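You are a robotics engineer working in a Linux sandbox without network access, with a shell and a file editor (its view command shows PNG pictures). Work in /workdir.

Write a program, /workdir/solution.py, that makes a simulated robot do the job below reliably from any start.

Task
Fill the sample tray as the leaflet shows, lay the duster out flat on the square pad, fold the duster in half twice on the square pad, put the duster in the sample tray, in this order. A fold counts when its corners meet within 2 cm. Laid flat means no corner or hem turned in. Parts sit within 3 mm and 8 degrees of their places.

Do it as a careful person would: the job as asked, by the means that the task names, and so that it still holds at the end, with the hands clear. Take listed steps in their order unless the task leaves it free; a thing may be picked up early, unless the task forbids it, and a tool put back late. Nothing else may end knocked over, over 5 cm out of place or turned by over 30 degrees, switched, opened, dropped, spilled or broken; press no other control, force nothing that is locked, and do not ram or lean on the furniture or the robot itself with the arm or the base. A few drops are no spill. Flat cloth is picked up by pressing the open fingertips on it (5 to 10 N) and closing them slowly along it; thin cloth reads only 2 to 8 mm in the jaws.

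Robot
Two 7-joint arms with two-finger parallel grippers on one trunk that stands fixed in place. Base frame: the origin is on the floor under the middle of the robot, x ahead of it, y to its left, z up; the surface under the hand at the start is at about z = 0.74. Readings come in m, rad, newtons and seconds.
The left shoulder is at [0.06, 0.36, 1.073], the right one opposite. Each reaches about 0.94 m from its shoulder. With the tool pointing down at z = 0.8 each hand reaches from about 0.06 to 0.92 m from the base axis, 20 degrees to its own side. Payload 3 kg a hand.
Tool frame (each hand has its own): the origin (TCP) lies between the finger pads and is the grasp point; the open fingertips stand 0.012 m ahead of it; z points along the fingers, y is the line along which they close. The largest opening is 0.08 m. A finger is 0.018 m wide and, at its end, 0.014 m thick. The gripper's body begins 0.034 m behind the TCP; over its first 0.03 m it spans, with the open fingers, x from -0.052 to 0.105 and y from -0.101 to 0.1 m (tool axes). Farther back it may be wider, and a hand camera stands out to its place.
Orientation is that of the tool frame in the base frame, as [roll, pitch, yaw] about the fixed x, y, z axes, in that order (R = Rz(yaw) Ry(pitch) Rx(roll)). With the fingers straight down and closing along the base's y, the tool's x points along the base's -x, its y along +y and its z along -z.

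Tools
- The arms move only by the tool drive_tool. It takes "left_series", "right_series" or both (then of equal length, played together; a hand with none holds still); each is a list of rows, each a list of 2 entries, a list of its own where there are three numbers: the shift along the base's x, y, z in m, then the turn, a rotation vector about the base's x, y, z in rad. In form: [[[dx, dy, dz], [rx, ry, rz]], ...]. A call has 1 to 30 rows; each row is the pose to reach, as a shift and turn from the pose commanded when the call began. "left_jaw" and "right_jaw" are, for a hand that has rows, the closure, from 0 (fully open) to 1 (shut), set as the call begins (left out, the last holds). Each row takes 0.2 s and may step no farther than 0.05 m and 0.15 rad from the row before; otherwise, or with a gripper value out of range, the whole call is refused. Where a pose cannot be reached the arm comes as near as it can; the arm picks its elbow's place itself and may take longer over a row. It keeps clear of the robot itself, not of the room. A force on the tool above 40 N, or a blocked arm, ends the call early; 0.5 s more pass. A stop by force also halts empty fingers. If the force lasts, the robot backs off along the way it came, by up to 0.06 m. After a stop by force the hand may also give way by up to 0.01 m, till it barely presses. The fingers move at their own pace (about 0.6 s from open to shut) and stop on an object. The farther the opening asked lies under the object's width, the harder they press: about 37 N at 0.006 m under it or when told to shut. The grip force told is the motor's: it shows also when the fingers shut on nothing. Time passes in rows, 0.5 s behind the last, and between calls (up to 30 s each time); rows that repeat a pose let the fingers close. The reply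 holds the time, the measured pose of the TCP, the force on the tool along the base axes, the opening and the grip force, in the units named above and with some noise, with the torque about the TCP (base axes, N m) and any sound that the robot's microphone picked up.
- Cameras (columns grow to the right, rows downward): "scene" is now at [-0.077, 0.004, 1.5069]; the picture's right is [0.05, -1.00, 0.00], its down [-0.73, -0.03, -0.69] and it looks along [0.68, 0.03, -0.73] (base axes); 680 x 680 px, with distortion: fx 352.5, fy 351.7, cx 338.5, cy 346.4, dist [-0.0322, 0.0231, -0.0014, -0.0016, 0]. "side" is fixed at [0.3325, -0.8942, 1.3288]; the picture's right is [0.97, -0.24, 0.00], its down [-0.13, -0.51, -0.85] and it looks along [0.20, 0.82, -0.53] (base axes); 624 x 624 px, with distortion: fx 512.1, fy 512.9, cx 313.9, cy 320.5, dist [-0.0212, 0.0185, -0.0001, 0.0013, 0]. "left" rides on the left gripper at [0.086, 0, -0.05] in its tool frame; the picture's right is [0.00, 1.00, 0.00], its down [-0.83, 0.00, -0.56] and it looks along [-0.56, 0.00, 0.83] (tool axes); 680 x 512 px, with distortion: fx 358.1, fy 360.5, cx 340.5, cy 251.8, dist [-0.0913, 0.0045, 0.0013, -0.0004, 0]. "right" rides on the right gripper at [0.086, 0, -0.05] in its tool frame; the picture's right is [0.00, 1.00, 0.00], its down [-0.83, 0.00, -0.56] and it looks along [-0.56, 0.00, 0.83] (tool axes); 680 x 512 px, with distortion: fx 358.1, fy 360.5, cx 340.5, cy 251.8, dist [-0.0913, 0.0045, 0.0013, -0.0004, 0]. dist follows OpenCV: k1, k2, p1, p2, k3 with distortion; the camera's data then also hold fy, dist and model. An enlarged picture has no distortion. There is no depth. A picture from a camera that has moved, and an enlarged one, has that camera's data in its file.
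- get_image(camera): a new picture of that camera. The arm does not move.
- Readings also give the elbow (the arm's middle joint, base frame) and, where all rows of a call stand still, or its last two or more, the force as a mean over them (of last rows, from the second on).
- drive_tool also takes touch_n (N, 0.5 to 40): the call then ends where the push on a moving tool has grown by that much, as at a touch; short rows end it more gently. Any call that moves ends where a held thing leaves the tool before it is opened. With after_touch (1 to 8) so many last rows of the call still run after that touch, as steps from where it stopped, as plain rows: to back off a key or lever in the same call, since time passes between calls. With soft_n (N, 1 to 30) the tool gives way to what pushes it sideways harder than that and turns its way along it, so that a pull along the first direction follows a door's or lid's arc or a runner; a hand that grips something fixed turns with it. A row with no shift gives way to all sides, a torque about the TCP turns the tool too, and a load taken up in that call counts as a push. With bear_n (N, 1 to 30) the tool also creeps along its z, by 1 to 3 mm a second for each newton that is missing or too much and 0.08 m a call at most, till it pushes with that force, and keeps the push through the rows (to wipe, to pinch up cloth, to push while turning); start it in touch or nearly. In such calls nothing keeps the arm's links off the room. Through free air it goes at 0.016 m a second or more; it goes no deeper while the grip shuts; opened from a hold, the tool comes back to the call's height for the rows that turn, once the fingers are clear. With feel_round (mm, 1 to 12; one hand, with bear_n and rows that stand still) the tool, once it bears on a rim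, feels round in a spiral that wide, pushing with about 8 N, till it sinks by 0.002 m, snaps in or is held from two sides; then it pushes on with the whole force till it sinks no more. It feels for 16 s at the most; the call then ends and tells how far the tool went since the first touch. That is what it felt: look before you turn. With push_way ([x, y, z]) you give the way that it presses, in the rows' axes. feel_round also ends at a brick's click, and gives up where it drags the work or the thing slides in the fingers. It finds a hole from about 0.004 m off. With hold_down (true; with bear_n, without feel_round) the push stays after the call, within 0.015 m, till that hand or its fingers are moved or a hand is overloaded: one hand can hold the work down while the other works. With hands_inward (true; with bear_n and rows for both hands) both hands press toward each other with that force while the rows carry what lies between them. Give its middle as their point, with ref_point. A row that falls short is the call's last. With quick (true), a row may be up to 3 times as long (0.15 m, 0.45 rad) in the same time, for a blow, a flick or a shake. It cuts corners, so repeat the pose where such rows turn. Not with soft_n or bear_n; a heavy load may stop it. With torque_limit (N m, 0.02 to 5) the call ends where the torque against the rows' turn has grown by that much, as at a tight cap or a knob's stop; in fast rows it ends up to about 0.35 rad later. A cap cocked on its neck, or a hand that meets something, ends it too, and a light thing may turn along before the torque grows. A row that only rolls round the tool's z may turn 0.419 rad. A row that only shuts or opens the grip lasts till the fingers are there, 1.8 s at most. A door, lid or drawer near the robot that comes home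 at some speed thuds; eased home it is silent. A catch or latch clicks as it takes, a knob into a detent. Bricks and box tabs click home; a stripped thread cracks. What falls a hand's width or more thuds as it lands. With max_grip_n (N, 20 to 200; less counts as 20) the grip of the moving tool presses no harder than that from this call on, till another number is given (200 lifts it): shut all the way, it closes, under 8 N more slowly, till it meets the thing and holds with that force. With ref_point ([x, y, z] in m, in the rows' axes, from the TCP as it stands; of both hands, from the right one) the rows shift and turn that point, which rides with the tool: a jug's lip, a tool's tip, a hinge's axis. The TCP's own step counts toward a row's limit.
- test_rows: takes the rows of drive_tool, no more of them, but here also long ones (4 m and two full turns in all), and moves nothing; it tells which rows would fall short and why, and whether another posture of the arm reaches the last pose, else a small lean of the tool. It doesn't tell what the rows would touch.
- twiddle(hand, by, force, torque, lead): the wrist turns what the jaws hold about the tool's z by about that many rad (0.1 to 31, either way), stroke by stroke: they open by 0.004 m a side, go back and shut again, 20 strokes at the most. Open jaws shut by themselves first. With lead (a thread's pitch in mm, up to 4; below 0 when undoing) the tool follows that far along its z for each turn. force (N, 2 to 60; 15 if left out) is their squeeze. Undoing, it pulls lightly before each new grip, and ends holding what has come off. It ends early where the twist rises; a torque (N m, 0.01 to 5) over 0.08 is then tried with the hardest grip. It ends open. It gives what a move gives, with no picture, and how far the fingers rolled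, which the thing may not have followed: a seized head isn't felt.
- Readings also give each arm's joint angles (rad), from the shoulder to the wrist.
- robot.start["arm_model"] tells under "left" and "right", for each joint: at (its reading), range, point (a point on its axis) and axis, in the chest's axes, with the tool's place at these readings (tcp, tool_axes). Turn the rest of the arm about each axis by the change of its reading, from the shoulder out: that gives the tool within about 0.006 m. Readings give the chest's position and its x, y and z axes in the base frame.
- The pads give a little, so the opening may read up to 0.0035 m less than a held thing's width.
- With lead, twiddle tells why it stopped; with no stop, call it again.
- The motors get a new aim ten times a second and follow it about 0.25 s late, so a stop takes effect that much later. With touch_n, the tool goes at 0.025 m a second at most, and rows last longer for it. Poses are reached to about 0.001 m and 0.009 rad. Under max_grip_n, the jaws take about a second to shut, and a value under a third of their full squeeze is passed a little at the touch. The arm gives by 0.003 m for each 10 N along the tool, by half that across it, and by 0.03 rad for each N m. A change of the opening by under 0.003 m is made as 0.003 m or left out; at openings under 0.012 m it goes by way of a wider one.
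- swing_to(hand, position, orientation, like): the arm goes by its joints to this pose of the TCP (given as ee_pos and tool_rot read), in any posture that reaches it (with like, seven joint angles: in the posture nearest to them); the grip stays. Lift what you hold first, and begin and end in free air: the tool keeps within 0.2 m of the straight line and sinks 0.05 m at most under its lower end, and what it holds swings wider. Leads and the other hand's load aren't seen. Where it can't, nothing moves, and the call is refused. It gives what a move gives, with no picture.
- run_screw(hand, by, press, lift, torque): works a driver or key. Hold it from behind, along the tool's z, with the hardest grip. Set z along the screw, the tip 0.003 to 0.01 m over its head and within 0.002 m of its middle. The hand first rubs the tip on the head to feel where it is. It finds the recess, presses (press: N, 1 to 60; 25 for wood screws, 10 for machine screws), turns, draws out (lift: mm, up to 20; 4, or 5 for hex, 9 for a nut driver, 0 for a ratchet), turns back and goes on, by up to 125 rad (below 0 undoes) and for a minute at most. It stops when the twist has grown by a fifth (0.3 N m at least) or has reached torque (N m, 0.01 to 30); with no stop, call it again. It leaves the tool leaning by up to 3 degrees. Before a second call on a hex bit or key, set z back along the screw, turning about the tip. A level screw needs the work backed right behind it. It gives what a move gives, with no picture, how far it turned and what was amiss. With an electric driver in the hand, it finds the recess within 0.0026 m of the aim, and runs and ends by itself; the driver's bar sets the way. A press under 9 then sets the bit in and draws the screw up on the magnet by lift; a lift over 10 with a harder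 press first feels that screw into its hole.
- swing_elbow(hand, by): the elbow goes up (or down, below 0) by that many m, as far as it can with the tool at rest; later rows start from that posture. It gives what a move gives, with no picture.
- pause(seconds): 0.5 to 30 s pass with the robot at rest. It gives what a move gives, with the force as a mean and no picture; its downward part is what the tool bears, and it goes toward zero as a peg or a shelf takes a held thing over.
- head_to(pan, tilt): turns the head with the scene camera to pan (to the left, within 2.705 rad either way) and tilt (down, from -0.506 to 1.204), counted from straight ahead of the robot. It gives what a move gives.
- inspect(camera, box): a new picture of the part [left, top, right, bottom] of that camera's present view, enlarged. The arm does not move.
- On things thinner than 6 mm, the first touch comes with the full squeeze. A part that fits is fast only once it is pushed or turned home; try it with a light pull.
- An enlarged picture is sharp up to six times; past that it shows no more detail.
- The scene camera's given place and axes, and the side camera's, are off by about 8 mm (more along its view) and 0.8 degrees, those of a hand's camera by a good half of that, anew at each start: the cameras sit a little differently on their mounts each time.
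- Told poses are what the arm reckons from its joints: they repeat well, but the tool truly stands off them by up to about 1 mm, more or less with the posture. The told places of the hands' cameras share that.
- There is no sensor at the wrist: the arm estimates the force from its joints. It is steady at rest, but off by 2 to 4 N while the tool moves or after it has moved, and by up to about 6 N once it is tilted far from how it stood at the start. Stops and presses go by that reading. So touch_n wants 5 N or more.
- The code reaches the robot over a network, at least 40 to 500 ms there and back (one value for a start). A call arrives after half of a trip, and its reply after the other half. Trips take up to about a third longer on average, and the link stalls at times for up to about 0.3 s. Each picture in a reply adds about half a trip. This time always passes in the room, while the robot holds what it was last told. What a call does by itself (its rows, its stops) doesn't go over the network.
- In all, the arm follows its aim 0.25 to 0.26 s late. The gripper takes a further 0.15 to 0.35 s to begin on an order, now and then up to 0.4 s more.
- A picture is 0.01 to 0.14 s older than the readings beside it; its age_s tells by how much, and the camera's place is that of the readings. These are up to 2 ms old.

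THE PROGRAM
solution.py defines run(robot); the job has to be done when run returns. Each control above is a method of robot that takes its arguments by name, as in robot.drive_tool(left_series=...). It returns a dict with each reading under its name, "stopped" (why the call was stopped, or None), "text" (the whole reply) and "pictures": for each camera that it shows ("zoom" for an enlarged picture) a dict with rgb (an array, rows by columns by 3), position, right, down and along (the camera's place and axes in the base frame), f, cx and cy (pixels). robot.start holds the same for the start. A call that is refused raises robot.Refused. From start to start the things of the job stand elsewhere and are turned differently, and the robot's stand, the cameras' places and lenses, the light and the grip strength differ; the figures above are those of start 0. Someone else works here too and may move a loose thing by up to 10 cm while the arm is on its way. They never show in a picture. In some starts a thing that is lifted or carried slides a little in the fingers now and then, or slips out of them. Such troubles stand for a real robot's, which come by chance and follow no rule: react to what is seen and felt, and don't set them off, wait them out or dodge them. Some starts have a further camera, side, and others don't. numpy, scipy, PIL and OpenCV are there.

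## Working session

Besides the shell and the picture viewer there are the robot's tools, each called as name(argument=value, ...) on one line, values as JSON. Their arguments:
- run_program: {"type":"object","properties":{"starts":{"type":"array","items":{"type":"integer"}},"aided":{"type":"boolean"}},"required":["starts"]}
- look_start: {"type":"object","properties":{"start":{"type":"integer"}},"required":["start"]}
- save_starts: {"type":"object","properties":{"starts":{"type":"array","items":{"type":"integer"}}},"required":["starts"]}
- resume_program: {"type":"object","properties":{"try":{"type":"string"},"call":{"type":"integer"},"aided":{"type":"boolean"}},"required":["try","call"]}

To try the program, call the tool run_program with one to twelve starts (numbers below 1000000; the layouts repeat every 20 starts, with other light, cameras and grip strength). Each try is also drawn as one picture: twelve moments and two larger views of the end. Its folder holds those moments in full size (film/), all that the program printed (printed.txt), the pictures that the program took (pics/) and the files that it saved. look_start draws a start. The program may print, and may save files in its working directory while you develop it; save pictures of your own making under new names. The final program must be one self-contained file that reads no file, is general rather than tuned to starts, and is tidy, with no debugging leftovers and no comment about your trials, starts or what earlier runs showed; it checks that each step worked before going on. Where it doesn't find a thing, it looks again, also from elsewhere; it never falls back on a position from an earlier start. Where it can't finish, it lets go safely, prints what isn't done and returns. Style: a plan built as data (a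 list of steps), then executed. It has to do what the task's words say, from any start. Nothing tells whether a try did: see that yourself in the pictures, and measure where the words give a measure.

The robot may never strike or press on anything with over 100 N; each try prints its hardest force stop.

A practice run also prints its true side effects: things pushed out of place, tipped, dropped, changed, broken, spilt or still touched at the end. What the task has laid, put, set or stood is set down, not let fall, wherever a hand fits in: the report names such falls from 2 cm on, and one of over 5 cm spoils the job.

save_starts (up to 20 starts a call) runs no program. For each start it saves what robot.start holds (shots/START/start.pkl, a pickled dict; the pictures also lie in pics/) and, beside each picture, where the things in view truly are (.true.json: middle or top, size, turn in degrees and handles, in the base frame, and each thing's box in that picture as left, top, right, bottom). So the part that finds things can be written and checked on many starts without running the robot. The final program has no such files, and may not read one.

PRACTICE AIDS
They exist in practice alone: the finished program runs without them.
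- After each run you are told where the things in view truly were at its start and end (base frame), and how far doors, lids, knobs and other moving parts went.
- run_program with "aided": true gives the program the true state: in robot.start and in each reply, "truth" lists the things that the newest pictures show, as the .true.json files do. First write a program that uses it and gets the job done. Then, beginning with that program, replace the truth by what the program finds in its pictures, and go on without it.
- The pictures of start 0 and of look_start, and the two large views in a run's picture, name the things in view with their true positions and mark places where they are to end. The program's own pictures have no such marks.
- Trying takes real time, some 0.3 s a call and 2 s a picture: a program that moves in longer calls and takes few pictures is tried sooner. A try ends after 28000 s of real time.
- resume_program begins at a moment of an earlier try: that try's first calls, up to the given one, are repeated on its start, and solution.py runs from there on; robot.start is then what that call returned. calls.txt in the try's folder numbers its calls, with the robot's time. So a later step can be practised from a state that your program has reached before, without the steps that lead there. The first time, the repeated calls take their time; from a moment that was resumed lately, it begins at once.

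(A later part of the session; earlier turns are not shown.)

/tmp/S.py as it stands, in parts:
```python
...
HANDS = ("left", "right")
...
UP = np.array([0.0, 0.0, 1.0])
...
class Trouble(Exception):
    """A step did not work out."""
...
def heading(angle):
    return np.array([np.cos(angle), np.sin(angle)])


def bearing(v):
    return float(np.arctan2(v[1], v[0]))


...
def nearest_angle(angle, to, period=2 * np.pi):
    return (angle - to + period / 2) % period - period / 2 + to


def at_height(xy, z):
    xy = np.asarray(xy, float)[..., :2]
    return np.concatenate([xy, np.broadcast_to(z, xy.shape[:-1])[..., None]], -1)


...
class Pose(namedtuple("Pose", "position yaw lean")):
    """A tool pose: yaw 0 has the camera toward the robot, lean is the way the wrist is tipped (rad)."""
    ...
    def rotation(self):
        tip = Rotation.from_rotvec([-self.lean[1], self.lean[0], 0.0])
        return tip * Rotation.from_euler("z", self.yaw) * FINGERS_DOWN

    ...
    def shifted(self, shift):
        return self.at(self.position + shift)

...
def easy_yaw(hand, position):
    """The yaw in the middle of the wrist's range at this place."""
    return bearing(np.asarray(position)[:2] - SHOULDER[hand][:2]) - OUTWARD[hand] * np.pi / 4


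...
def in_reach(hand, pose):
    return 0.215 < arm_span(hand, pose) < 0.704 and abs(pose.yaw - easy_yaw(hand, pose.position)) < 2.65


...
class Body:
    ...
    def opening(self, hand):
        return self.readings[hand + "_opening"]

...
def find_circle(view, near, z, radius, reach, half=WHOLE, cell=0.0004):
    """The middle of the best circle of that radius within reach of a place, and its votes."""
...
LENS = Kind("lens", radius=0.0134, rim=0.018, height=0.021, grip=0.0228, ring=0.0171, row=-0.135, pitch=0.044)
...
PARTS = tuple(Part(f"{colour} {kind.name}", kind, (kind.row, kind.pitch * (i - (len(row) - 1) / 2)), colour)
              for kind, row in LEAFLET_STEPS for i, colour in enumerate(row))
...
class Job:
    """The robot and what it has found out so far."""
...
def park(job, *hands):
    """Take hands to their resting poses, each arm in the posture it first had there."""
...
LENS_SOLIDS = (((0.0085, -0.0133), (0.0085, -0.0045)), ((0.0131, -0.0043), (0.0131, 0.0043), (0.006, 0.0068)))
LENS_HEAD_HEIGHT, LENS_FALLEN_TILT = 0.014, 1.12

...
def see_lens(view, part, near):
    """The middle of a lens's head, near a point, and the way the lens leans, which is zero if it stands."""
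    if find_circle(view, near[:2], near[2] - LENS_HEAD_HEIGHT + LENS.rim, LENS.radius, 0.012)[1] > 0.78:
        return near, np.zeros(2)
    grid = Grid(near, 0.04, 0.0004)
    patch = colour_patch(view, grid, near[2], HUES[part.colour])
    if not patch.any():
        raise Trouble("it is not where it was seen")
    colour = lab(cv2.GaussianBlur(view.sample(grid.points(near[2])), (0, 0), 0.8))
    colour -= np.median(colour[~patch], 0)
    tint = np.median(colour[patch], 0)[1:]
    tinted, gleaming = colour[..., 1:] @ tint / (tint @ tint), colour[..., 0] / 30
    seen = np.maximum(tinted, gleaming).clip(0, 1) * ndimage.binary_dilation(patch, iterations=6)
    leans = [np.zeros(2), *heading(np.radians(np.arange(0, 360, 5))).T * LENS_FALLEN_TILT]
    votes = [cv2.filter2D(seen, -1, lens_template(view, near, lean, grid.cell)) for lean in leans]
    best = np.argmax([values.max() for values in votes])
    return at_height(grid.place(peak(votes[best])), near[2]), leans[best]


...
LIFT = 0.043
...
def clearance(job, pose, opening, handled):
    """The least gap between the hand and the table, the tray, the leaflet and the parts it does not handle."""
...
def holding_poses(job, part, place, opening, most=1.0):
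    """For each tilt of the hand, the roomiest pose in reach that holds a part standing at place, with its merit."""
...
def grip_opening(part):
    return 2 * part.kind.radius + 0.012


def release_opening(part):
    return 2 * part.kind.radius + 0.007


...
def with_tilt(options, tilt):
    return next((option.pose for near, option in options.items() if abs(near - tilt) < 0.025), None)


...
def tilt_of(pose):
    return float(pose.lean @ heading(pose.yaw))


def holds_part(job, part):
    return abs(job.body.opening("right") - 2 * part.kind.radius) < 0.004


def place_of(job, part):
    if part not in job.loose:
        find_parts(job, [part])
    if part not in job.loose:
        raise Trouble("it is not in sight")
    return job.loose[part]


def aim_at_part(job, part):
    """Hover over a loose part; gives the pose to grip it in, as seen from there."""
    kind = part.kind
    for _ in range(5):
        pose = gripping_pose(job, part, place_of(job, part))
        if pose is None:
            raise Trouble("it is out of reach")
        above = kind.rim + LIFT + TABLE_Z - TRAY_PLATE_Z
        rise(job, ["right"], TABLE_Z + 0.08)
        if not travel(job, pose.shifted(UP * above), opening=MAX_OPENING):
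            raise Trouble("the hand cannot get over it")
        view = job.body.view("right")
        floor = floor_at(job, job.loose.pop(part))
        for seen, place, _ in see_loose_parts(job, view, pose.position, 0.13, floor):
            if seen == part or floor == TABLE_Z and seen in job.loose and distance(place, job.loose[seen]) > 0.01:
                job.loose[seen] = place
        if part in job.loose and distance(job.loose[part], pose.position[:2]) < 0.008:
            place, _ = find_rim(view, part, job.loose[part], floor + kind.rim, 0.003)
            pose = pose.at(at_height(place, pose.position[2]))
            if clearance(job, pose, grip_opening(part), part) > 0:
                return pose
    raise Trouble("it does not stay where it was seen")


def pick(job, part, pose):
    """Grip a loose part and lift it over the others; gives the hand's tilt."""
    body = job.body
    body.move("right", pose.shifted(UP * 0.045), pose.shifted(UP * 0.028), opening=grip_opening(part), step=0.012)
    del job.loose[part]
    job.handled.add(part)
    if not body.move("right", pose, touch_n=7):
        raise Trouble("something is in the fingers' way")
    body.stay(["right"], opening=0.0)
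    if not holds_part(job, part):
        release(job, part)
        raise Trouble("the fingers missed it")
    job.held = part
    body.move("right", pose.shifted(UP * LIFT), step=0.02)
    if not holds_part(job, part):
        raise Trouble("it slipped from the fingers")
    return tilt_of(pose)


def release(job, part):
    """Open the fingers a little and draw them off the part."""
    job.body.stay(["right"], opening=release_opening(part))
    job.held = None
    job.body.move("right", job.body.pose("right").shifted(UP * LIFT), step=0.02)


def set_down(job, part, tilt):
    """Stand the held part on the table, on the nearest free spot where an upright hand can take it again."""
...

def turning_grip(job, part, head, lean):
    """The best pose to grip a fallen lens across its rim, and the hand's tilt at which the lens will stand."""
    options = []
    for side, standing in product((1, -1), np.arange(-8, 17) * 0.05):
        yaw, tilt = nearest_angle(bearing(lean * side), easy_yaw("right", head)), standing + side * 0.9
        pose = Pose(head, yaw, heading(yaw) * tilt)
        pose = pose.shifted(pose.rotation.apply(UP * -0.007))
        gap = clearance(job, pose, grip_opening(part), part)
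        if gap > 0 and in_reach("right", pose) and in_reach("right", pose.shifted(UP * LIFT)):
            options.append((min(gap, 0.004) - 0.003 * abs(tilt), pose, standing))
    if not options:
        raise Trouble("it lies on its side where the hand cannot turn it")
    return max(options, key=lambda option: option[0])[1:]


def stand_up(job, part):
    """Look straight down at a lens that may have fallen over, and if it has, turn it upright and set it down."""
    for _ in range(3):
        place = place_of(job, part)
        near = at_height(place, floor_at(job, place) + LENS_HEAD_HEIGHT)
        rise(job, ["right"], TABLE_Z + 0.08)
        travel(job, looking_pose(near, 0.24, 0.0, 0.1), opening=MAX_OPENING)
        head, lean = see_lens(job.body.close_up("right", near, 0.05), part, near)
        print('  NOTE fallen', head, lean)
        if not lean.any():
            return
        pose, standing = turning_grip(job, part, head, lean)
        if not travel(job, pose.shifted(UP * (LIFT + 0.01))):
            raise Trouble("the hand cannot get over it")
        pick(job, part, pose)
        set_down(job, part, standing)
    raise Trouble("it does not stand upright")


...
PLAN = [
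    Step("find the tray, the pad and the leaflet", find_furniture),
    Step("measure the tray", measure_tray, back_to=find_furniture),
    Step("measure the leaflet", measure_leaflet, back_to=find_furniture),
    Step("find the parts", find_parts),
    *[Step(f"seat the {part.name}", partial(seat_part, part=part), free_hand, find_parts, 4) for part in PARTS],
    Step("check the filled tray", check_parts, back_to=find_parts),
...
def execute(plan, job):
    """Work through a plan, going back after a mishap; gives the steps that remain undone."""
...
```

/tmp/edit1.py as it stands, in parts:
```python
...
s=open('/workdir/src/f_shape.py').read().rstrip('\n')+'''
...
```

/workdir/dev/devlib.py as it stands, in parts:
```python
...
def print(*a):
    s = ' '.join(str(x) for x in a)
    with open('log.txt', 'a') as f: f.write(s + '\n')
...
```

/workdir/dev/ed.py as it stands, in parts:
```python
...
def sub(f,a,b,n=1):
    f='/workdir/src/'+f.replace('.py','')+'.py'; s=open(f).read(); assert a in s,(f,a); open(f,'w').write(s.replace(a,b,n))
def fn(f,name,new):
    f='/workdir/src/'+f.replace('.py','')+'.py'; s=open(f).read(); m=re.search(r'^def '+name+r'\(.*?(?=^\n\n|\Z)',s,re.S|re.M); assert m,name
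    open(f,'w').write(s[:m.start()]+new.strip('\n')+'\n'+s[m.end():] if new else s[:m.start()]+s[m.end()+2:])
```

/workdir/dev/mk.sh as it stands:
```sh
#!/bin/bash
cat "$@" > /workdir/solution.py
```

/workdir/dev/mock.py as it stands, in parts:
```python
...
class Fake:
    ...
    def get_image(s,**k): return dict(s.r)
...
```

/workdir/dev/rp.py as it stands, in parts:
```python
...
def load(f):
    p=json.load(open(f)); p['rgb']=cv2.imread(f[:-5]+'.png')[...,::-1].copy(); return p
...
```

```bash
cd /workdir; d=runs/073_start216; python3 - <<'E'
import cv2, numpy as np
d='/workdir/runs/073_start216/pics/'
ims=[cv2.imread(d+n) for n in ('284_zoom.png','304_zoom.png','323_zoom.png','287_right.png')]
cv2.imwrite('/workdir/view/a.png', np.vstack([np.hstack(ims[:2]),np.hstack(ims[2:])]))
E
grep -n -A45 "\[228\]" $d/log.txt | cut -c1-230; tail -30 $d/printed.txt | cut -c1-300
```

```text
301:   [228] t=307.0 get_image {'camera': 'right'}
302-STEP seat the red lens 228
303-At 307 s: seat the red lens.
304-   [229] t=308.6 drive_tool {} Rx1 [0.4153, -0.195, 0.8192] F[1.6, 1.3, -0.3] o=0.0333/0.1
305-   [230] t=312.3 drive_tool {'right_jaw': 0.0} Rx11 [0.6155, -0.6039, 0.8134] F[0.3, 1.1, -1.0] o=0.0801/0.0
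306-   [231] t=312.3 get_image {'camera': 'right'}
307-   [232] t=315.1 drive_tool {'right_jaw': 0.515} Rx3 [0.6179, -0.6067, 0.7898] F[1.3, 0.6, 1.7] o=0.0386/0.1
308-   [233] t=317.1 drive_tool {'touch_n': 7} Rx1 [0.6171, -0.6065, 0.7625] F[2.8, 1.8, 0.6] o=0.0386/0.1
309-   [234] t=318.5 drive_tool {'right_jaw': 1.0} Rx1 [0.617, -0.6066, 0.7625] F[2.7, 1.6, 0.5] o=0.0252/33.2
310-   [235] t=319.8 drive_tool {} Rx3 [0.6168, -0.6061, 0.8064] F[0.8, 0.3, -1.9] o=0.0252/32.8
311-   [236] t=321.8 drive_tool {} Rx12 [0.5394, -0.4312, 0.8062] F[1.4, 0.0, 1.1] o=0.0/25.5 stopped in row 5 (right hand): the held thing left the tool
312-Could not seat the red lens: the hand cannot get over its hole.
313-   [237] t=322.9 drive_tool {} Rx2 [0.5388, -0.4314, 0.8593] F[1.0, 1.0, -0.1] o=0.0/25.9
314-   [238] t=326.4 drive_tool {'right_jaw': 0.0} Rx14 [0.4406, -0.2583, 0.9287] F[-0.6, 1.2, 1.5] o=0.0801/0.1
315-   [239] t=326.4 get_image {'camera': 'right'}
316-  NOTE tray [ 0.5496 -0.2586 -0.0008] [(0.2, 0.93), (0.0, 0.98), (0.5, 0.69), (0.2, 0.98), (0.2, 0.94), (0.0, 0.97), (0.2, 0.98), (0.0, 0.98), (0.1, 0.98), (0.1, 0.99), (0.1, 0.99)]
317-STEP find the parts 239
318-At 326 s: find the parts.
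319-   [240] t=329.0 drive_tool {'right_jaw': 0.0} Rx7 [0.4602, -0.54, 0.9545] F[2.5, 0.8, -0.9] o=0.0801/0.0
320-   [241] t=329.0 get_image {'camera': 'right'}
321-   [242] t=331.2 drive_tool {'right_jaw': 0.0} Rx5 [0.6478, -0.5474, 0.9533] F[1.6, 0.1, -0.4] o=0.0801/0.1
322-   [243] t=331.2 get_image {'camera': 'right'}
323-   [244] t=333.4 drive_tool {'right_jaw': 0.0} Rx5 [0.7361, -0.3795, 0.9782] F[0.5, 0.1, -0.5] o=0.0801/0.0
324-   [245] t=333.4 get_image {'camera': 'right'}
325-STEP seat the copper reflector 245
326-At 333 s: seat the copper reflector.
327-STEP seat the white reflector 245
328-At 333 s: seat the white reflector.
329-STEP seat the black reflector 245
330-At 333 s: seat the black reflector.
331-STEP seat the gold reflector 245
332-At 333 s: seat the gold reflector.
333-STEP seat the silver reflector 245
334-At 333 s: seat the silver reflector.
335-STEP seat the purple lens 245
336-At 333 s: seat the purple lens.
337-STEP seat the pink lens 245
338-At 333 s: seat the pink lens.
339-STEP seat the blue lens 245
340-At 333 s: seat the blue lens.
341-STEP seat the green lens 245
342-At 333 s: seat the green lens.
343-STEP seat the yellow lens 245
344-At 333 s: seat the yellow lens.
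345-STEP seat the red lens 245
346-At 333 s: seat the red lens.
Traceback (most recent call last):
  File "solution.py", line 2168, in run
    raise RuntimeError('end of practice build')
RuntimeError: end of practice buildTraceback (most recent call last):
  File "<stdin>", line 4, in <module>
    return _nx.concatenate(arrs, 1, dtype=dtype, casting=casting)
           ~~~~~~~~~~~~~~~^^^^^^^^^^^^^^^^^^^^^^^^^^^^^^^^^^^^^^^
ValueError: all the input array dimensions except for the concatenation axis must match exactly, but along dimension 0, the array at index 0 has size 513 and the array at index 1 has size 512
```

View /workdir/view/a.png

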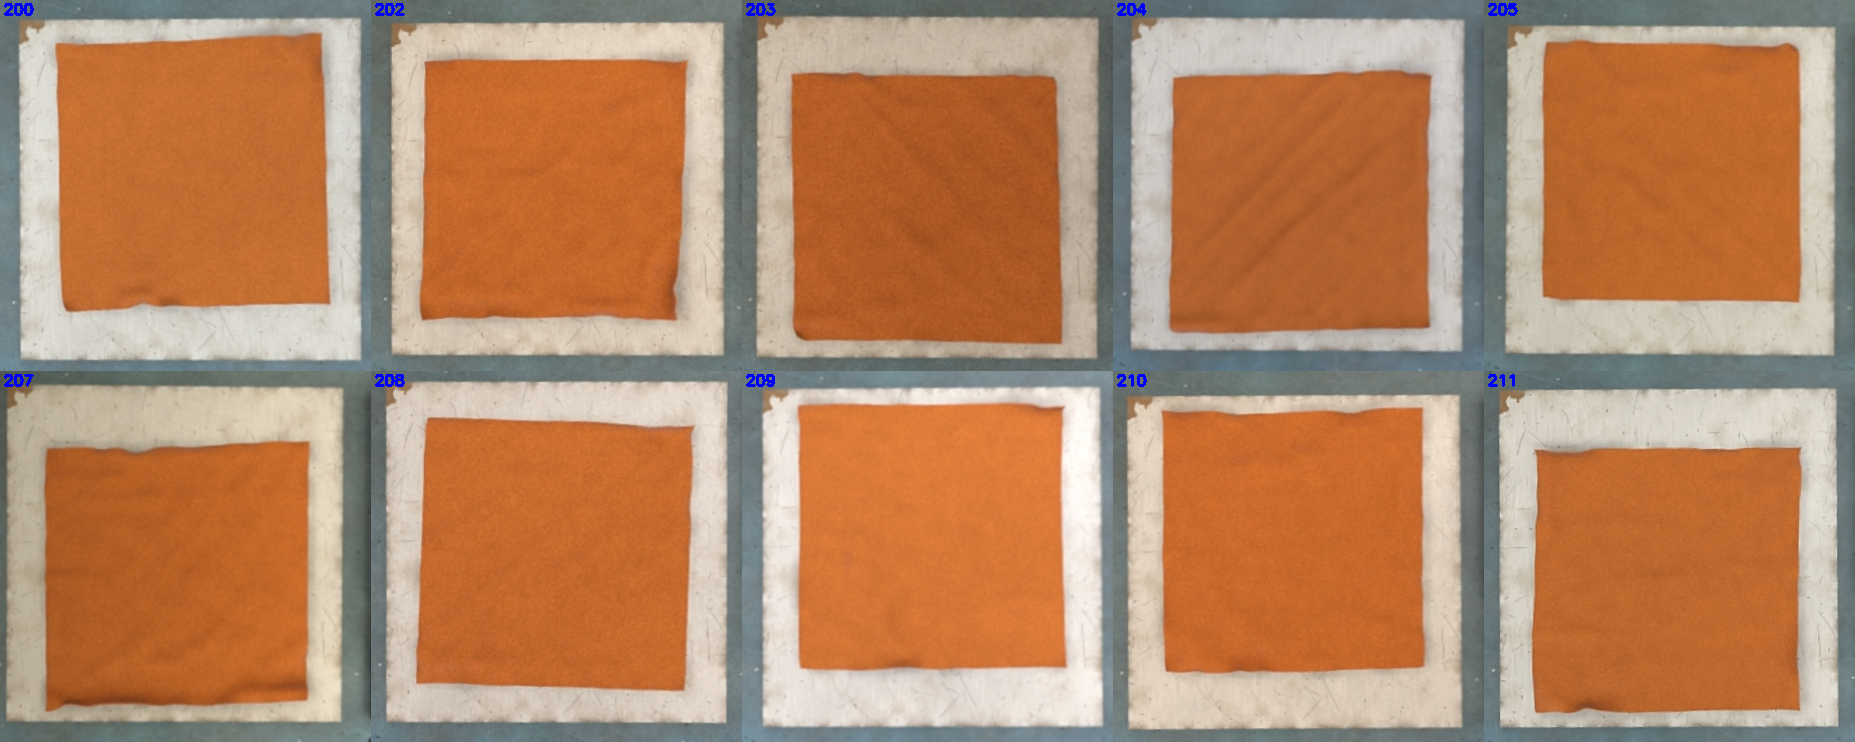

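```bash
cd /workdir; d=runs/073_start216; python3 - <<'E'
import cv2, numpy as np
d='/workdir/runs/073_start216/pics/'
ims=[cv2.resize(cv2.imread(d+n),(680,512)) for n in ('284_zoom.png','304_zoom.png','323_zoom.png','287_right.png')]
cv2.imwrite('/workdir/view/b.png', np.vstack([np.hstack(ims[:2]),np.hstack(ims[2:])]))
E
sed -n 346,365p $d/log.txt | cut -c1-230
python3 - <<'E'
import pickle
for n in (231,247,249,267,285):
    p=pickle.load(open(f'/workdir/runs/073_start216/p{n:03d}.pkl','rb'))
    for t in p['truth']:
        if 'red' in t['name']: print(n,t)
E
cat src/c_things.py | head -70
```

```text
At 333 s: seat the red lens.
   [246] t=336.0 drive_tool {'right_jaw': 0.0} Rx6 [0.5822, -0.5344, 0.9075] F[1.7, 1.1, -1.4] o=0.0801/0.1
   [247] t=336.0 inspect {'camera': 'right', 'box': [242, 174, 446, 328]}
  NOTE fallen [ 0.5553 -0.5347  0.754 ] [0. 0.]
   [248] t=340.2 drive_tool {'right_jaw': 0.0} Rx14 [0.556, -0.5339, 0.8129] F[0.6, 0.3, -0.5] o=0.0801/0.0
   [249] t=340.2 get_image {'camera': 'right'}
   [250] t=342.3 drive_tool {'right_jaw': 0.515} Rx3 [0.5546, -0.5399, 0.7899] F[2.6, 1.6, 1.1] o=0.0389/0.1
   [251] t=344.1 drive_tool {'touch_n': 7} Rx1 [0.5551, -0.5392, 0.7625] F[0.7, 2.2, -1.1] o=0.0389/0.0
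   [252] t=345.4 drive_tool {'right_jaw': 1.0} Rx1 [0.555, -0.5389, 0.7643] F[0.0, 1.8, 3.9] o=0.0165/32.7
   [253] t=347.1 drive_tool {'right_jaw': 0.577} Rx1 [0.5549, -0.5389, 0.7643] F[1.1, 1.5, -1.0] o=0.0336/0.1
   [254] t=348.5 drive_tool {} Rx3 [0.5551, -0.5385, 0.806] F[1.5, 0.8, -2.4] o=0.0336/0.1
Could not seat the red lens: the fingers missed it.
   [255] t=349.5 drive_tool {} Rx2 [0.5549, -0.5393, 0.8596] F[2.0, 1.2, -1.3] o=0.0336/0.0
   [256] t=353.0 drive_tool {'right_jaw': 0.0} Rx14 [0.4404, -0.2585, 0.9281] F[2.1, -0.1, -1.2] o=0.0798/0.0
   [257] t=353.0 get_image {'camera': 'right'}
  NOTE tray [ 0.55   -0.2593 -0.0023] [(0.1, 0.93), (0.0, 0.98), (0.4, 0.69), (0.2, 0.98), (0.0, 0.94), (0.0, 0.97), (0.2, 0.98), (0.0, 0.98), (0.1, 0.98), (0.1, 0.99), (0.1, 0.99)]
STEP find the parts 257
At 353 s: find the parts.
   [258] t=355.7 drive_tool {'right_jaw': 0.0} Rx7 [0.4599, -0.5393, 0.9555] F[0.2, 1.3, -0.6] o=0.0798/0.0
   [259] t=355.7 get_image {'camera': 'right'}
231 {'name': 'red sample lens', 'centre': [0.618, -0.607, 0.751], 'size': [0.027, 0.027, 0.021], 'yaw': -51.0, 'tilt': 0, 'foot_top_z': [0.74, 0.761]}
247 {'name': 'red sample lens', 'centre': [0.555, -0.534, 0.751], 'size': [0.027, 0.027, 0.021], 'yaw': 17.0, 'tilt': 180, 'foot_top_z': [0.74, 0.761]}
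249 {'name': 'red sample lens', 'centre': [0.555, -0.534, 0.751], 'size': [0.027, 0.027, 0.021], 'yaw': 17.0, 'tilt': 180, 'foot_top_z': [0.74, 0.761]}
267 {'name': 'red sample lens', 'centre': [0.555, -0.534, 0.751], 'size': [0.027, 0.027, 0.021], 'yaw': 18.0, 'tilt': 180, 'foot_top_z': [0.74, 0.761]}
285 {'name': 'red sample lens', 'centre': [0.556, -0.535, 0.751], 'size': [0.027, 0.027, 0.021], 'yaw': 17.0, 'tilt': 180, 'foot_top_z': [0.74, 0.761]}
# ---------------------------------------------------------------- the things of the job

Kind = namedtuple("Kind", "name radius rim height grip ring row pitch")
REFLECTOR = Kind("reflector", radius=0.0188, rim=0.0287, height=0.029, grip=0.026, ring=0.0202, row=-0.076, pitch=0.052)
LENS = Kind("lens", radius=0.0134, rim=0.018, height=0.021, grip=0.0228, ring=0.0171, row=-0.135, pitch=0.044)
KINDS = (REFLECTOR, LENS)
Part = namedtuple("Part", "name kind hole colour")

# The leaflet's steps after the bare tray, each row from the tray's right to its left.
LEAFLET_STEPS = (
    (REFLECTOR, ("copper", "white", "black", "gold", "silver")),
    (LENS, ("purple", "pink", "blue", "green", "yellow", "red")),
)
HUES = {"copper": 50, "gold": 77, "purple": 312, "pink": 355, "blue": 290, "green": 144, "yellow": 90, "red": 34}
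PARTS = tuple(Part(f"{colour} {kind.name}", kind, (kind.row, kind.pitch * (i - (len(row) - 1) / 2)), colour)
              for kind, row in LEAFLET_STEPS for i, colour in enumerate(row))

TRAY_HALF = np.array([0.168, 0.135])
BAY_MIDDLE, BAY_HALF = np.array([0.0665, 0.0]), np.array([0.0965, 0.130])
TRAY_FLOOR_Z, TRAY_PLATE_Z, TRAY_WALL_Z = TABLE_Z + 0.005, TABLE_Z + 0.012, TABLE_Z + 0.028
RING_Z = TRAY_PLATE_Z + 0.0007
PAD_HALF, PAD_Z = 0.168, TABLE_Z + 0.002
LEAFLET_DEPTH, LEAFLET_WIDTH, LEAFLET_HEIGHT = 0.193, 0.42, 0.265
LEAFLET_LENGTH = np.hypot(LEAFLET_DEPTH, LEAFLET_HEIGHT)
SQUARE = np.array([[-1.0, -1.0], [1.0, -1.0], [1.0, 1.0], [-1.0, 1.0]])
WORK_MIDDLE, WORK_HALF = np.array([0.62, -0.05]), np.array([0.45, 0.75])

# A pixel, the place in a thing's frame that it shows, and which of that place's two coordinates are known.
Mark = namedtuple("Mark", "pixel place known")


def outline(corners, count, closed=True):
    """Points along the sides of an anticlockwise polygon, with their outward normals."""
    ends = np.roll(corners, -1, 0) if closed else corners[1:]
    along = np.linspace(0.04, 0.96, count)[:, None]
    points = np.concatenate([a + (b - a) * along for a, b in zip(corners, ends)])
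    return points, np.concatenate([np.tile(-normal(unit(b - a)), (count, 1)) for a, b in zip(corners, ends)])


def shifted_map(values, cells):
    shift = np.float32([[1, 0, -cells[1]], [0, 1, -cells[0]]])
    return cv2.warpAffine(values, shift, values.shape[::-1], flags=cv2.INTER_NEAREST)


def best_frame(grid, yaws, score):
    """The frame (x, y, yaw) with the highest score; score gives a map for each yaw."""
    top, cell, yaw = max(((values.max(), tuple(peak(values)), yaw) for yaw in yaws for values in [score(yaw)]))
    return np.array([*grid.place(cell), yaw]), float(top)


def spot_tray(view):
    """The tray's frame, by its row of coloured rings, or None."""
    grid = Grid(WORK_MIDDLE, WORK_HALF, 0.003)
    points = grid.points(RING_Z)
    colour = lab(view.sample(points)) * view.shows(points)[..., None]
    chroma = ndimage.gaussian_filter(colour[..., 1] + 1j * colour[..., 2], 3.0)
    coloured = [part for part in PARTS if part.colour in HUES]
    turned = [chroma * np.exp(-1j * np.radians(HUES[part.colour])) for part in coloured]
    likeness = [np.float32(np.clip(c.real - np.abs(c.imag), -8, 12)) for c in turned]

    def score(yaw):
        return sum(shifted_map(values, placed(part.hole, (0, 0, yaw)) / grid.cell)
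                   for part, values in zip(coloured, likeness)) / len(coloured)

    frame, top = best_frame(grid, np.radians(np.arange(-90, 91, 3)), score)
    return frame if top > 6 else None


def match_holes(view, near, half=WHOLE):
    """The tray's frame within about 0.12 m of a guess, by the pattern of its rings, or None."""
```

View /workdir/view/b.png

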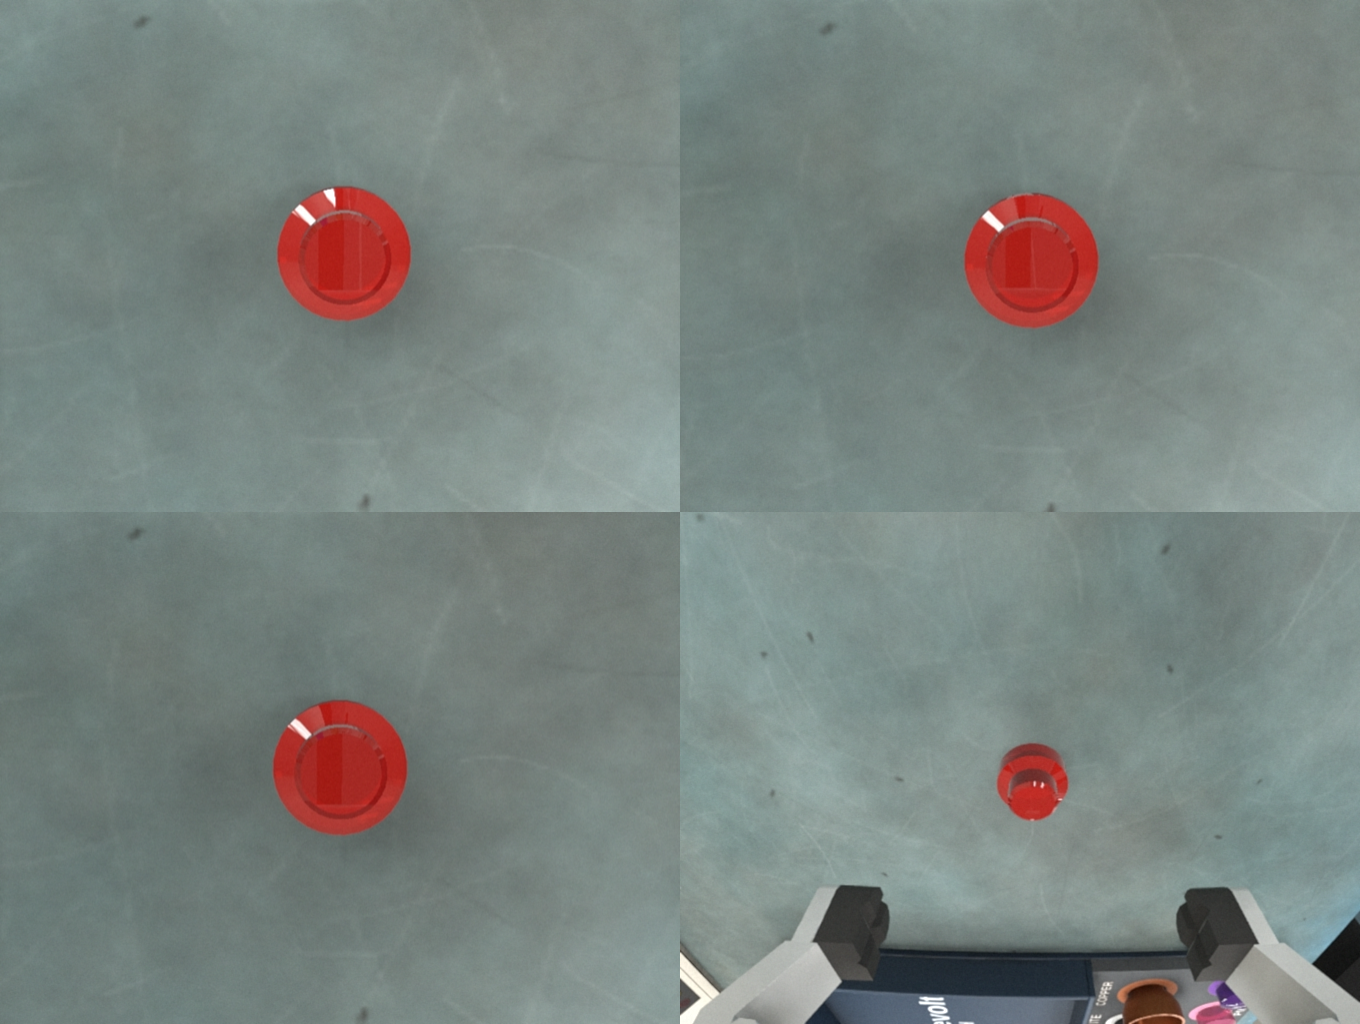

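```bash
cd /workdir; cat src/d_survey.py; cat dev/ed.py; grep -l "resume\|job.seated" dev/e*.py | head; ls -t dev | head -30
```

```text
# ---------------------------------------------------------------- getting one's bearings

class Job:
    """The robot and what it has found out so far."""

    def __init__(self, robot):
        self.body = Body(robot)
        self.tray = self.pad = self.leaflet = self.duster = self.held = None
        self.loose, self.rest_joints = {}, {}
        self.handled, self.seated = set(), set()
        self.stacks, self.covered, self.allowances, self.refolds = [], [], {}, 0


def rise(job, hands, z):
    """Lift those of the hands that are under z straight up."""
    low = {hand: [job.body.pose(hand).level(z)] for hand in hands if job.body.pose(hand).position[2] < z - 0.005}
    if low:
        job.body.drive(low)


def resting_pose(hand):
    position = [0.38, OUTWARD[hand] * 0.60, 1.03]
    return Pose(position, -OUTWARD[hand] * 0.7)


def park(job, *hands):
    """Take hands to their resting poses, each arm in the posture it first had there."""
    body = job.body
    away = [hand for hand in hands if distance(body.pose(hand).position, resting_pose(hand).position) > 0.02]
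    if away:
        rise(job, away, 0.87)
        body.drive({hand: [resting_pose(hand)] for hand in away}, opening=MAX_OPENING)
    for hand in hands:
        pose, joints = resting_pose(hand), job.rest_joints.setdefault(hand, body.joints(hand))
        if distance(body.joints(hand), joints) > 0.2:
            body.call("swing_to", hand=hand, position=pose.position.tolist(),
                      orientation=pose.rotation.as_euler("xyz").tolist(), like=joints)


def unwind(job, slack):
    """Park the arms whose joints have crept round, as they do when a hand goes in circles."""
    park(job, *(hand for hand in HANDS if abs(job.body.joints(hand)[2]) > slack))


def look_from(job, hand, pose):
    if not job.body.move(hand, pose, opening=MAX_OPENING):
        raise Trouble(f"the {hand} camera cannot get to its viewpoint")
    return job.body.view(hand)


def find_furniture(job):
    """Find the tray, the pad and the leaflet roughly, with the head's camera."""
    park(job, *HANDS)
    for pan, tilt in ((0.0, 0.87), (-0.3, 0.8), (0.3, 0.8), (0.0, 1.0)):
        job.body.call("head_to", pan=pan, tilt=tilt)
        view = job.body.view("scene")
        found = spot_tray(view), spot_pad(view), spot_leaflet(view)
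        if all(frame is not None for frame in found):
            job.tray, job.pad, job.leaflet = found
            return
    raise Trouble("the tray, the pad and the leaflet are not all in sight")


def sight_marks(job, hand, see, frame, z, viewpoints):
    """Look at a thing from several sides, which tells both its frame and how the hand's camera sits."""
    sightings = []
    for target, height, yaw, slant in viewpoints:
        view = look_from(job, hand, looking_pose(at_height(placed(target, frame), z), height, yaw, slant))
        marks = see(view, frame)
        if len(marks) >= 4:
            sightings.append((view.picture, marks))
    fit = calibrate(sightings, frame, z) if len(sightings) >= 3 else None
    if fit is None:
        raise Trouble(f"the views of the {hand} camera do not agree")
    job.body.camera_error[hand] = fit[0]
    return fit[1]


def measure_pad(job):
    park(job, "right")
    job.pad = sight_marks(job, "left", see_pad_edges, job.pad, PAD_Z, (
        ((0.0, 0.12), 0.38, 0.9, 0.15), ((0.05, 0.0), 0.38, 0.0, 0.15),
        ((-0.08, -0.03), 0.36, -1.5, 0.15), ((0.10, -0.03), 0.36, -1.5, 0.15)))


def measure_tray(job):
    park(job, "left")
    job.tray = sight_marks(job, "right", see_rings, job.tray, RING_Z, (
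        ((-0.105, 0.0), 0.25, -1.1, 0.2), ((-0.09, 0.06), 0.22, 0.0, 0.25), ((-0.09, -0.07), 0.22, 0.0, 0.25),
        ((-0.09, 0.0), 0.22, 1.5, 0.25)))


def follow_tray(job):
    """Measure the tray again by its rings, in case it has moved; gives the view."""
    for yaw in (0.0, 0.8, -0.8):
        rise(job, ["right"], TABLE_Z + 0.12)
        view = look_from(job, "right", looking_pose(at_height(placed((-0.1, 0.0), job.tray), RING_Z), 0.26, yaw, 0.3))
        frame = match_holes(view, job.tray, NEAR_HALF)
        found = {part: find_circle(view, placed(part.hole, frame), RING_Z, part.kind.ring, 0.005, NEAR_HALF)
                 for part in (PARTS if frame is not None else ())}
        rings = {part: place for part, (place, votes) in found.items() if votes > 0.75}
        if len(rings) >= 7:
            def misfit(tray):
                return np.concatenate([placed(part.hole, tray) - place for part, place in rings.items()])

            job.tray = optimize.least_squares(misfit, frame, loss="cauchy", f_scale=0.0005, x_scale=0.001).x
            print('  NOTE tray', job.tray, [(round(1000 * distance(p, placed(k.hole, job.tray)), 1), round(v, 2)) for k, (p, v) in found.items()])
            return view
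    find_furniture(job)
    raise Trouble("the tray was not where it had been")


def measure_leaflet(job):
    """Look at the leaflet's lower edge, which the hand has to keep clear of."""
    for half, height in ((0.05, 0.34), (0.14, 0.38)):
        view = look_from(job, "right", looking_pose(at_height(job.leaflet, TABLE_Z), height, 0.0, 0.5))
        frame = spot_leaflet(view, job.leaflet, half, high=0.4)
        if frame is not None:
            job.leaflet = frame
            return
    raise Trouble("the leaflet is not where it was")


import re
def sub(f,a,b,n=1):
    f='/workdir/src/'+f.replace('.py','')+'.py'; s=open(f).read(); assert a in s,(f,a); open(f,'w').write(s.replace(a,b,n))
def fn(f,name,new):
    f='/workdir/src/'+f.replace('.py','')+'.py'; s=open(f).read(); m=re.search(r'^def '+name+r'\(.*?(?=^\n\n|\Z)',s,re.S|re.M); assert m,name
    open(f,'w').write(s[:m.start()]+new.strip('\n')+'\n'+s[m.end():] if new else s[:m.start()]+s[m.end()+2:])
dev/e6.py
dev/e7.py
e22.py
final_1425.py
ver.py
tr.py
mont.py
rp.py
src_1135
final_1135.py
mock.py
hist.py
ed92.py
final.py
ed91.py
ed90.py
src_1130
ex2.py
uf.py
ex.py
can2.py
pv.py
edit2.py
ply5.py
e21.py
edit1.py
src_1035
ply4.py
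ply3.py
d2.py
ply2.py
ply1.py
```

```bash
cd /workdir/dev; cp -r ../src src_1425; cat > ed93.py <<'E'
from ed import *
sub('d_survey',"self.handled, self.seated = set(), set()","self.handled, self.upturned, self.seated = set(), set(), set()")
sub('e_parts',"LENS_HEAD_HEIGHT, LENS_FALLEN_TILT = 0.014, 1.12",
 "LENS_HEAD_HEIGHT, LENS_UPTURNED_HEIGHT, LENS_FALLEN_TILT, LENS_STEM_WIDTH = 0.014, 0.007, 1.12, 0.017")
sub('e_parts','''    if find_circle(view, near[:2], near[2] - LENS_HEAD_HEIGHT + LENS.rim, LENS.radius, 0.012)[1] > 0.78:
        return near, np.zeros(2)
''','''    place, roundness = find_circle(view, near[:2], near[2] - LENS_HEAD_HEIGHT + LENS.rim, LENS.radius, 0.012)
    if roundness > 0.78:
        return at_height(place, near[2]), np.zeros(2)
''')
sub('e_parts','''    if not holds_part(job, part):
        release(job, part)
        raise Trouble("the fingers missed it")
''','''    if not holds_part(job, part):
        if part.kind == LENS and abs(body.opening("right") - LENS_STEM_WIDTH) < 0.002:
            job.upturned.add(part)
        release(job, part)
        raise Trouble("it stands on its head" if part in job.upturned else "the fingers missed it")
''')
fn('e_parts','turning_grip','''
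def turning_grips(head, lean):
    """Grips across a lens's rim, each with the hand's tilt for setting it down: a fallen lens is turned upright,
    one that stands on its head is turned onto its side."""
    if lean.any():
        grips = [(nearest_angle(bearing(lean * side), easy_yaw("right", head)), after + side * 0.9, after, 0.007)
                 for side, after in product((1, -1), np.arange(-8, 17) * 0.05)]
    else:
        head = head + UP * (LENS_UPTURNED_HEIGHT - LENS_HEAD_HEIGHT)
        grips = [(easy_yaw("right", head) + turn, -0.45, 0.85, 0.011) for turn in np.radians(np.arange(-150, 151, 15))]
    for yaw, tilt, after, depth in grips:
        pose = Pose(head, yaw, heading(yaw) * tilt)
        yield pose.shifted(pose.rotation.apply(UP * -depth)), after


def turning_grip(job, part, head, lean):
    """The roomiest of a lens's turning grips that is in reach."""
    options = []
    for pose, after in turning_grips(head, lean):
        gap = clearance(job, pose, grip_opening(part), part)
        if gap > 0 and in_reach("right", pose) and in_reach("right", pose.shifted(UP * LIFT)):
            strain = 0.003 * abs(tilt_of(pose)) + 0.0001 * abs(pose.yaw - easy_yaw("right", head))
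            options.append((min(gap, 0.004) - strain, pose, after))
    if not options:
        raise Trouble("it has fallen over where the hand cannot turn it")
    return max(options, key=lambda option: option[0])[1:]
''')
sub('e_parts','''    for _ in range(3):
        place = place_of(job, part)
        near =''','''    for _ in range(5):
        place = place_of(job, part)
        near =''')
sub('e_parts','''        if not lean.any():
            return
        pose, standing = turning_grip(job, part, head, lean)
''','''        if not lean.any() and part not in job.upturned:
            return
        job.upturned.discard(part)
        pose, after = turning_grip(job, part, head, lean)
''')
sub('e_parts',"set_down(job, part, standing)","set_down(job, part, after)")
sub('i_plan',"free_hand, find_parts, 4)","free_hand, find_parts, 6)")
E
python3 ed93.py; cat e7.py; cat > e23.py <<'E'
@dev
def practice(robot):
    global CAP; CAP=700
    r=robot.get_image(camera='right'); robot.start=dict(robot.start); robot.start['pictures']=r['pictures']
    job=Job(robot)
    execute(PLAN[:3],job)
    red=PARTS[-1]; job.seated=set(PARTS[:-1]); job.handled=set(PARTS)
    undone=execute(PLAN[3:16],job); print('NOTE undone',[s.name for s in undone]); park(job,*HANDS)
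def run(robot):
    practice(robot)
    raise RuntimeError('end of practice build')
E
cat ../src/*.py > /tmp/S.py; cd /tmp; python3 - <<'E'
from S import *
class J: pass
job=J(); job.tray=np.array([0.5496,-0.2586,0]); job.leaflet=np.array([0.80,-0.55,0.0]); job.loose={}; job.seated=set(PARTS[:-1])
red=PARTS[-1]
pose,after=turning_grip(job,red,np.array([0.555,-0.534,0.754]),np.zeros(2)); print(pose,after,clearance(job,pose,grip_opening(red),red))
o=holding_poses(job,red,np.array([0.55,-0.53]),release_opening(red)); print(sorted(o)); print(with_tilt(o,after))
E
```

```text
@dev
def run(robot):
    job=resumed(robot); b=job.body
    s=snap(job,'b'); f,h=quad(s); X=heading(f[2]); Y=normal(X); C=placed(SQUARE*h,f)
    b.move('left',b.pose('left').shifted([-0.1,0.2,0]))
    t=np.array(robot.thing('duster')['own_corners'])[:,:2]; c=np.array([t[:,0].max(),t[:,1].min()])
    p=Pose(at_height(c+Y*0.010,0.759),f[2]+np.pi/2)
    for force in (10,25):
        b.move('right',p.shifted([-0.045,0,0.05]),opening=0.0)
        b.move('right',p.shifted([-0.045,0,0.012]),p.shifted([-0.02,0,0.006]),p.shifted([-0.012,0,0.002]),step=0.012)
        b.stay(['right'],6,bear_n=force); meet(robot,'pressed'); rise(job,['right'],0.80); b.stay(['right'],5); meet(robot,'after')
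        b.close_up('right',at_height(c,0.75),0.04)
Pose(position=array([ 0.55068625, -0.53606983,  0.75690492]), yaw=0.44737418131070317, lean=array([-0.40571376, -0.19466983])) 0.85 0.001848738524191318
[np.float64(-0.5), np.float64(-0.45), np.float64(-0.4), np.float64(-0.35000000000000003), np.float64(-0.30000000000000004), np.float64(-0.25), np.float64(-0.2), np.float64(-0.15000000000000002), np.float64(-0.1), np.float64(-0.05), np.float64(0.0), np.float64(0.05), np.float64(0.1), np.float64(0.15000000000000002), np.float64(0.2), np.float64(0.25), np.float64(0.30000000000000004), np.float64(0.35000000000000003), np.float64(0.4), np.float64(0.45), np.float64(0.5), np.float64(0.55), np.float64(0.6000000000000001), np.float64(0.65), np.float64(0.7000000000000001), np.float64(0.75), np.float64(0.8), np.float64(0.8500000000000001), np.float64(0.9), np.float64(0.9500000000000001)]
Pose(position=array([ 0.55  , -0.53  ,  0.7628]), yaw=1.5707963267948966, lean=array([5.2047489e-17, 8.5000000e-01]))
```

```bash
cd /workdir; dev/mk.sh src/*.py dev/devlib.py dev/e23.py; python3 -c "import ast;ast.parse(open('solution.py').read())"
```

```text
(no output)
```

resume_program(try="073_start216", call=237, aided=true)

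```text
start 216: the program crashed; ended at 556 s after 155 calls; force stops 1, the hardest at 40 N; side effects: st red is still touched; picture: runs/074_start216/film.png
truly, at the start (base frame, m): gold sample reflector middle [0.387, -0.466, 0.754], turned -158.0 degrees; white sample reflector middle [0.498, -0.457, 0.754], turned 97.0 degrees; silver sample reflector middle [0.441, -0.605, 0.754], turned 123.0 degrees; brown sample reflector middle [0.752, -0.435, 0.754], turned 164.0 degrees; black sample reflector middle [0.529, -0.636, 0.754], turned -19.0 degrees; blue sample lens middle [0.45, -0.515, 0.751], turned -108.0 degrees; pink sample lens middle [0.656, -0.464, 0.751], turned -37.0 degrees; red sample lens middle [0.618, -0.607, 0.751], turned -51.0 degrees; purple sample lens middle [0.553, -0.491, 0.751], turned -179.0 degrees; yellow sample lens middle [0.776, -0.488, 0.751], turned 3.0 degrees; green sample lens middle [0.79, -0.549, 0.751], turned -151.0 degrees; duster middle [0.636, 0.357, 0.753], its own corners [[0.561, 0.407, 0.741], [0.57, 0.332, 0.741], [0.725, 0.305, 0.741], [0.746, 0.436, 0.741]], 36% lying open; square pad top [0.55, 0.075, 0.742], turned -90.0 degrees; sample tray top [0.616, -0.26, 0.745], turned -90.0 degrees
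truly, at the end (base frame, m): gold sample reflector middle [0.475, -0.207, 0.759], turned -170.0 degrees; white sample reflector middle [0.474, -0.312, 0.759], turned 100.0 degrees; silver sample reflector middle [0.474, -0.156, 0.759], turned 123.0 degrees; brown sample reflector middle [0.474, -0.364, 0.759], turned -114.0 degrees; black sample reflector middle [0.474, -0.261, 0.759], turned -19.0 degrees; blue sample lens middle [0.415, -0.283, 0.756], turned -108.0 degrees; pink sample lens middle [0.414, -0.326, 0.756], turned -37.0 degrees; red sample lens middle [0.416, -0.143, 0.767], turned -123.0 degrees; purple sample lens middle [0.415, -0.37, 0.756], turned -179.0 degrees; yellow sample lens middle [0.415, -0.194, 0.756], turned 83.0 degrees; green sample lens middle [0.415, -0.239, 0.756], turned -151.0 degrees; duster middle [0.636, 0.357, 0.753], its own corners [[0.561, 0.407, 0.741], [0.57, 0.332, 0.741], [0.725, 0.305, 0.741], [0.746, 0.436, 0.741]], 36% lying open; square pad top [0.55, 0.075, 0.742], turned -90.0 degrees; sample tray top [0.617, -0.26, 0.745], turned -90.0 degrees; sample tray middle [0.55, -0.26, 0.754], turned -90.0 degrees; strap box middle [0.35, 0.805, 0.751], turned -95.0 degrees
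EXC ^^^^^^^^^^^^^^
  File "solution.py", line 216, in call
    reply = getattr(self.robot, control)(**arguments)
  File "solution.py", line 2130, in g
    if time.time()-_T0>CAP: raise SystemError('real time cap')
                            ^^^^^^^^^^^^^^^^^^^^^^^^^^^^^^^^^^
SystemError: real time cap

Traceback (most recent call last):
  File "solution.py", line 2185, in run
    raise RuntimeError('end of practice build')
RuntimeError: end of practice build
```

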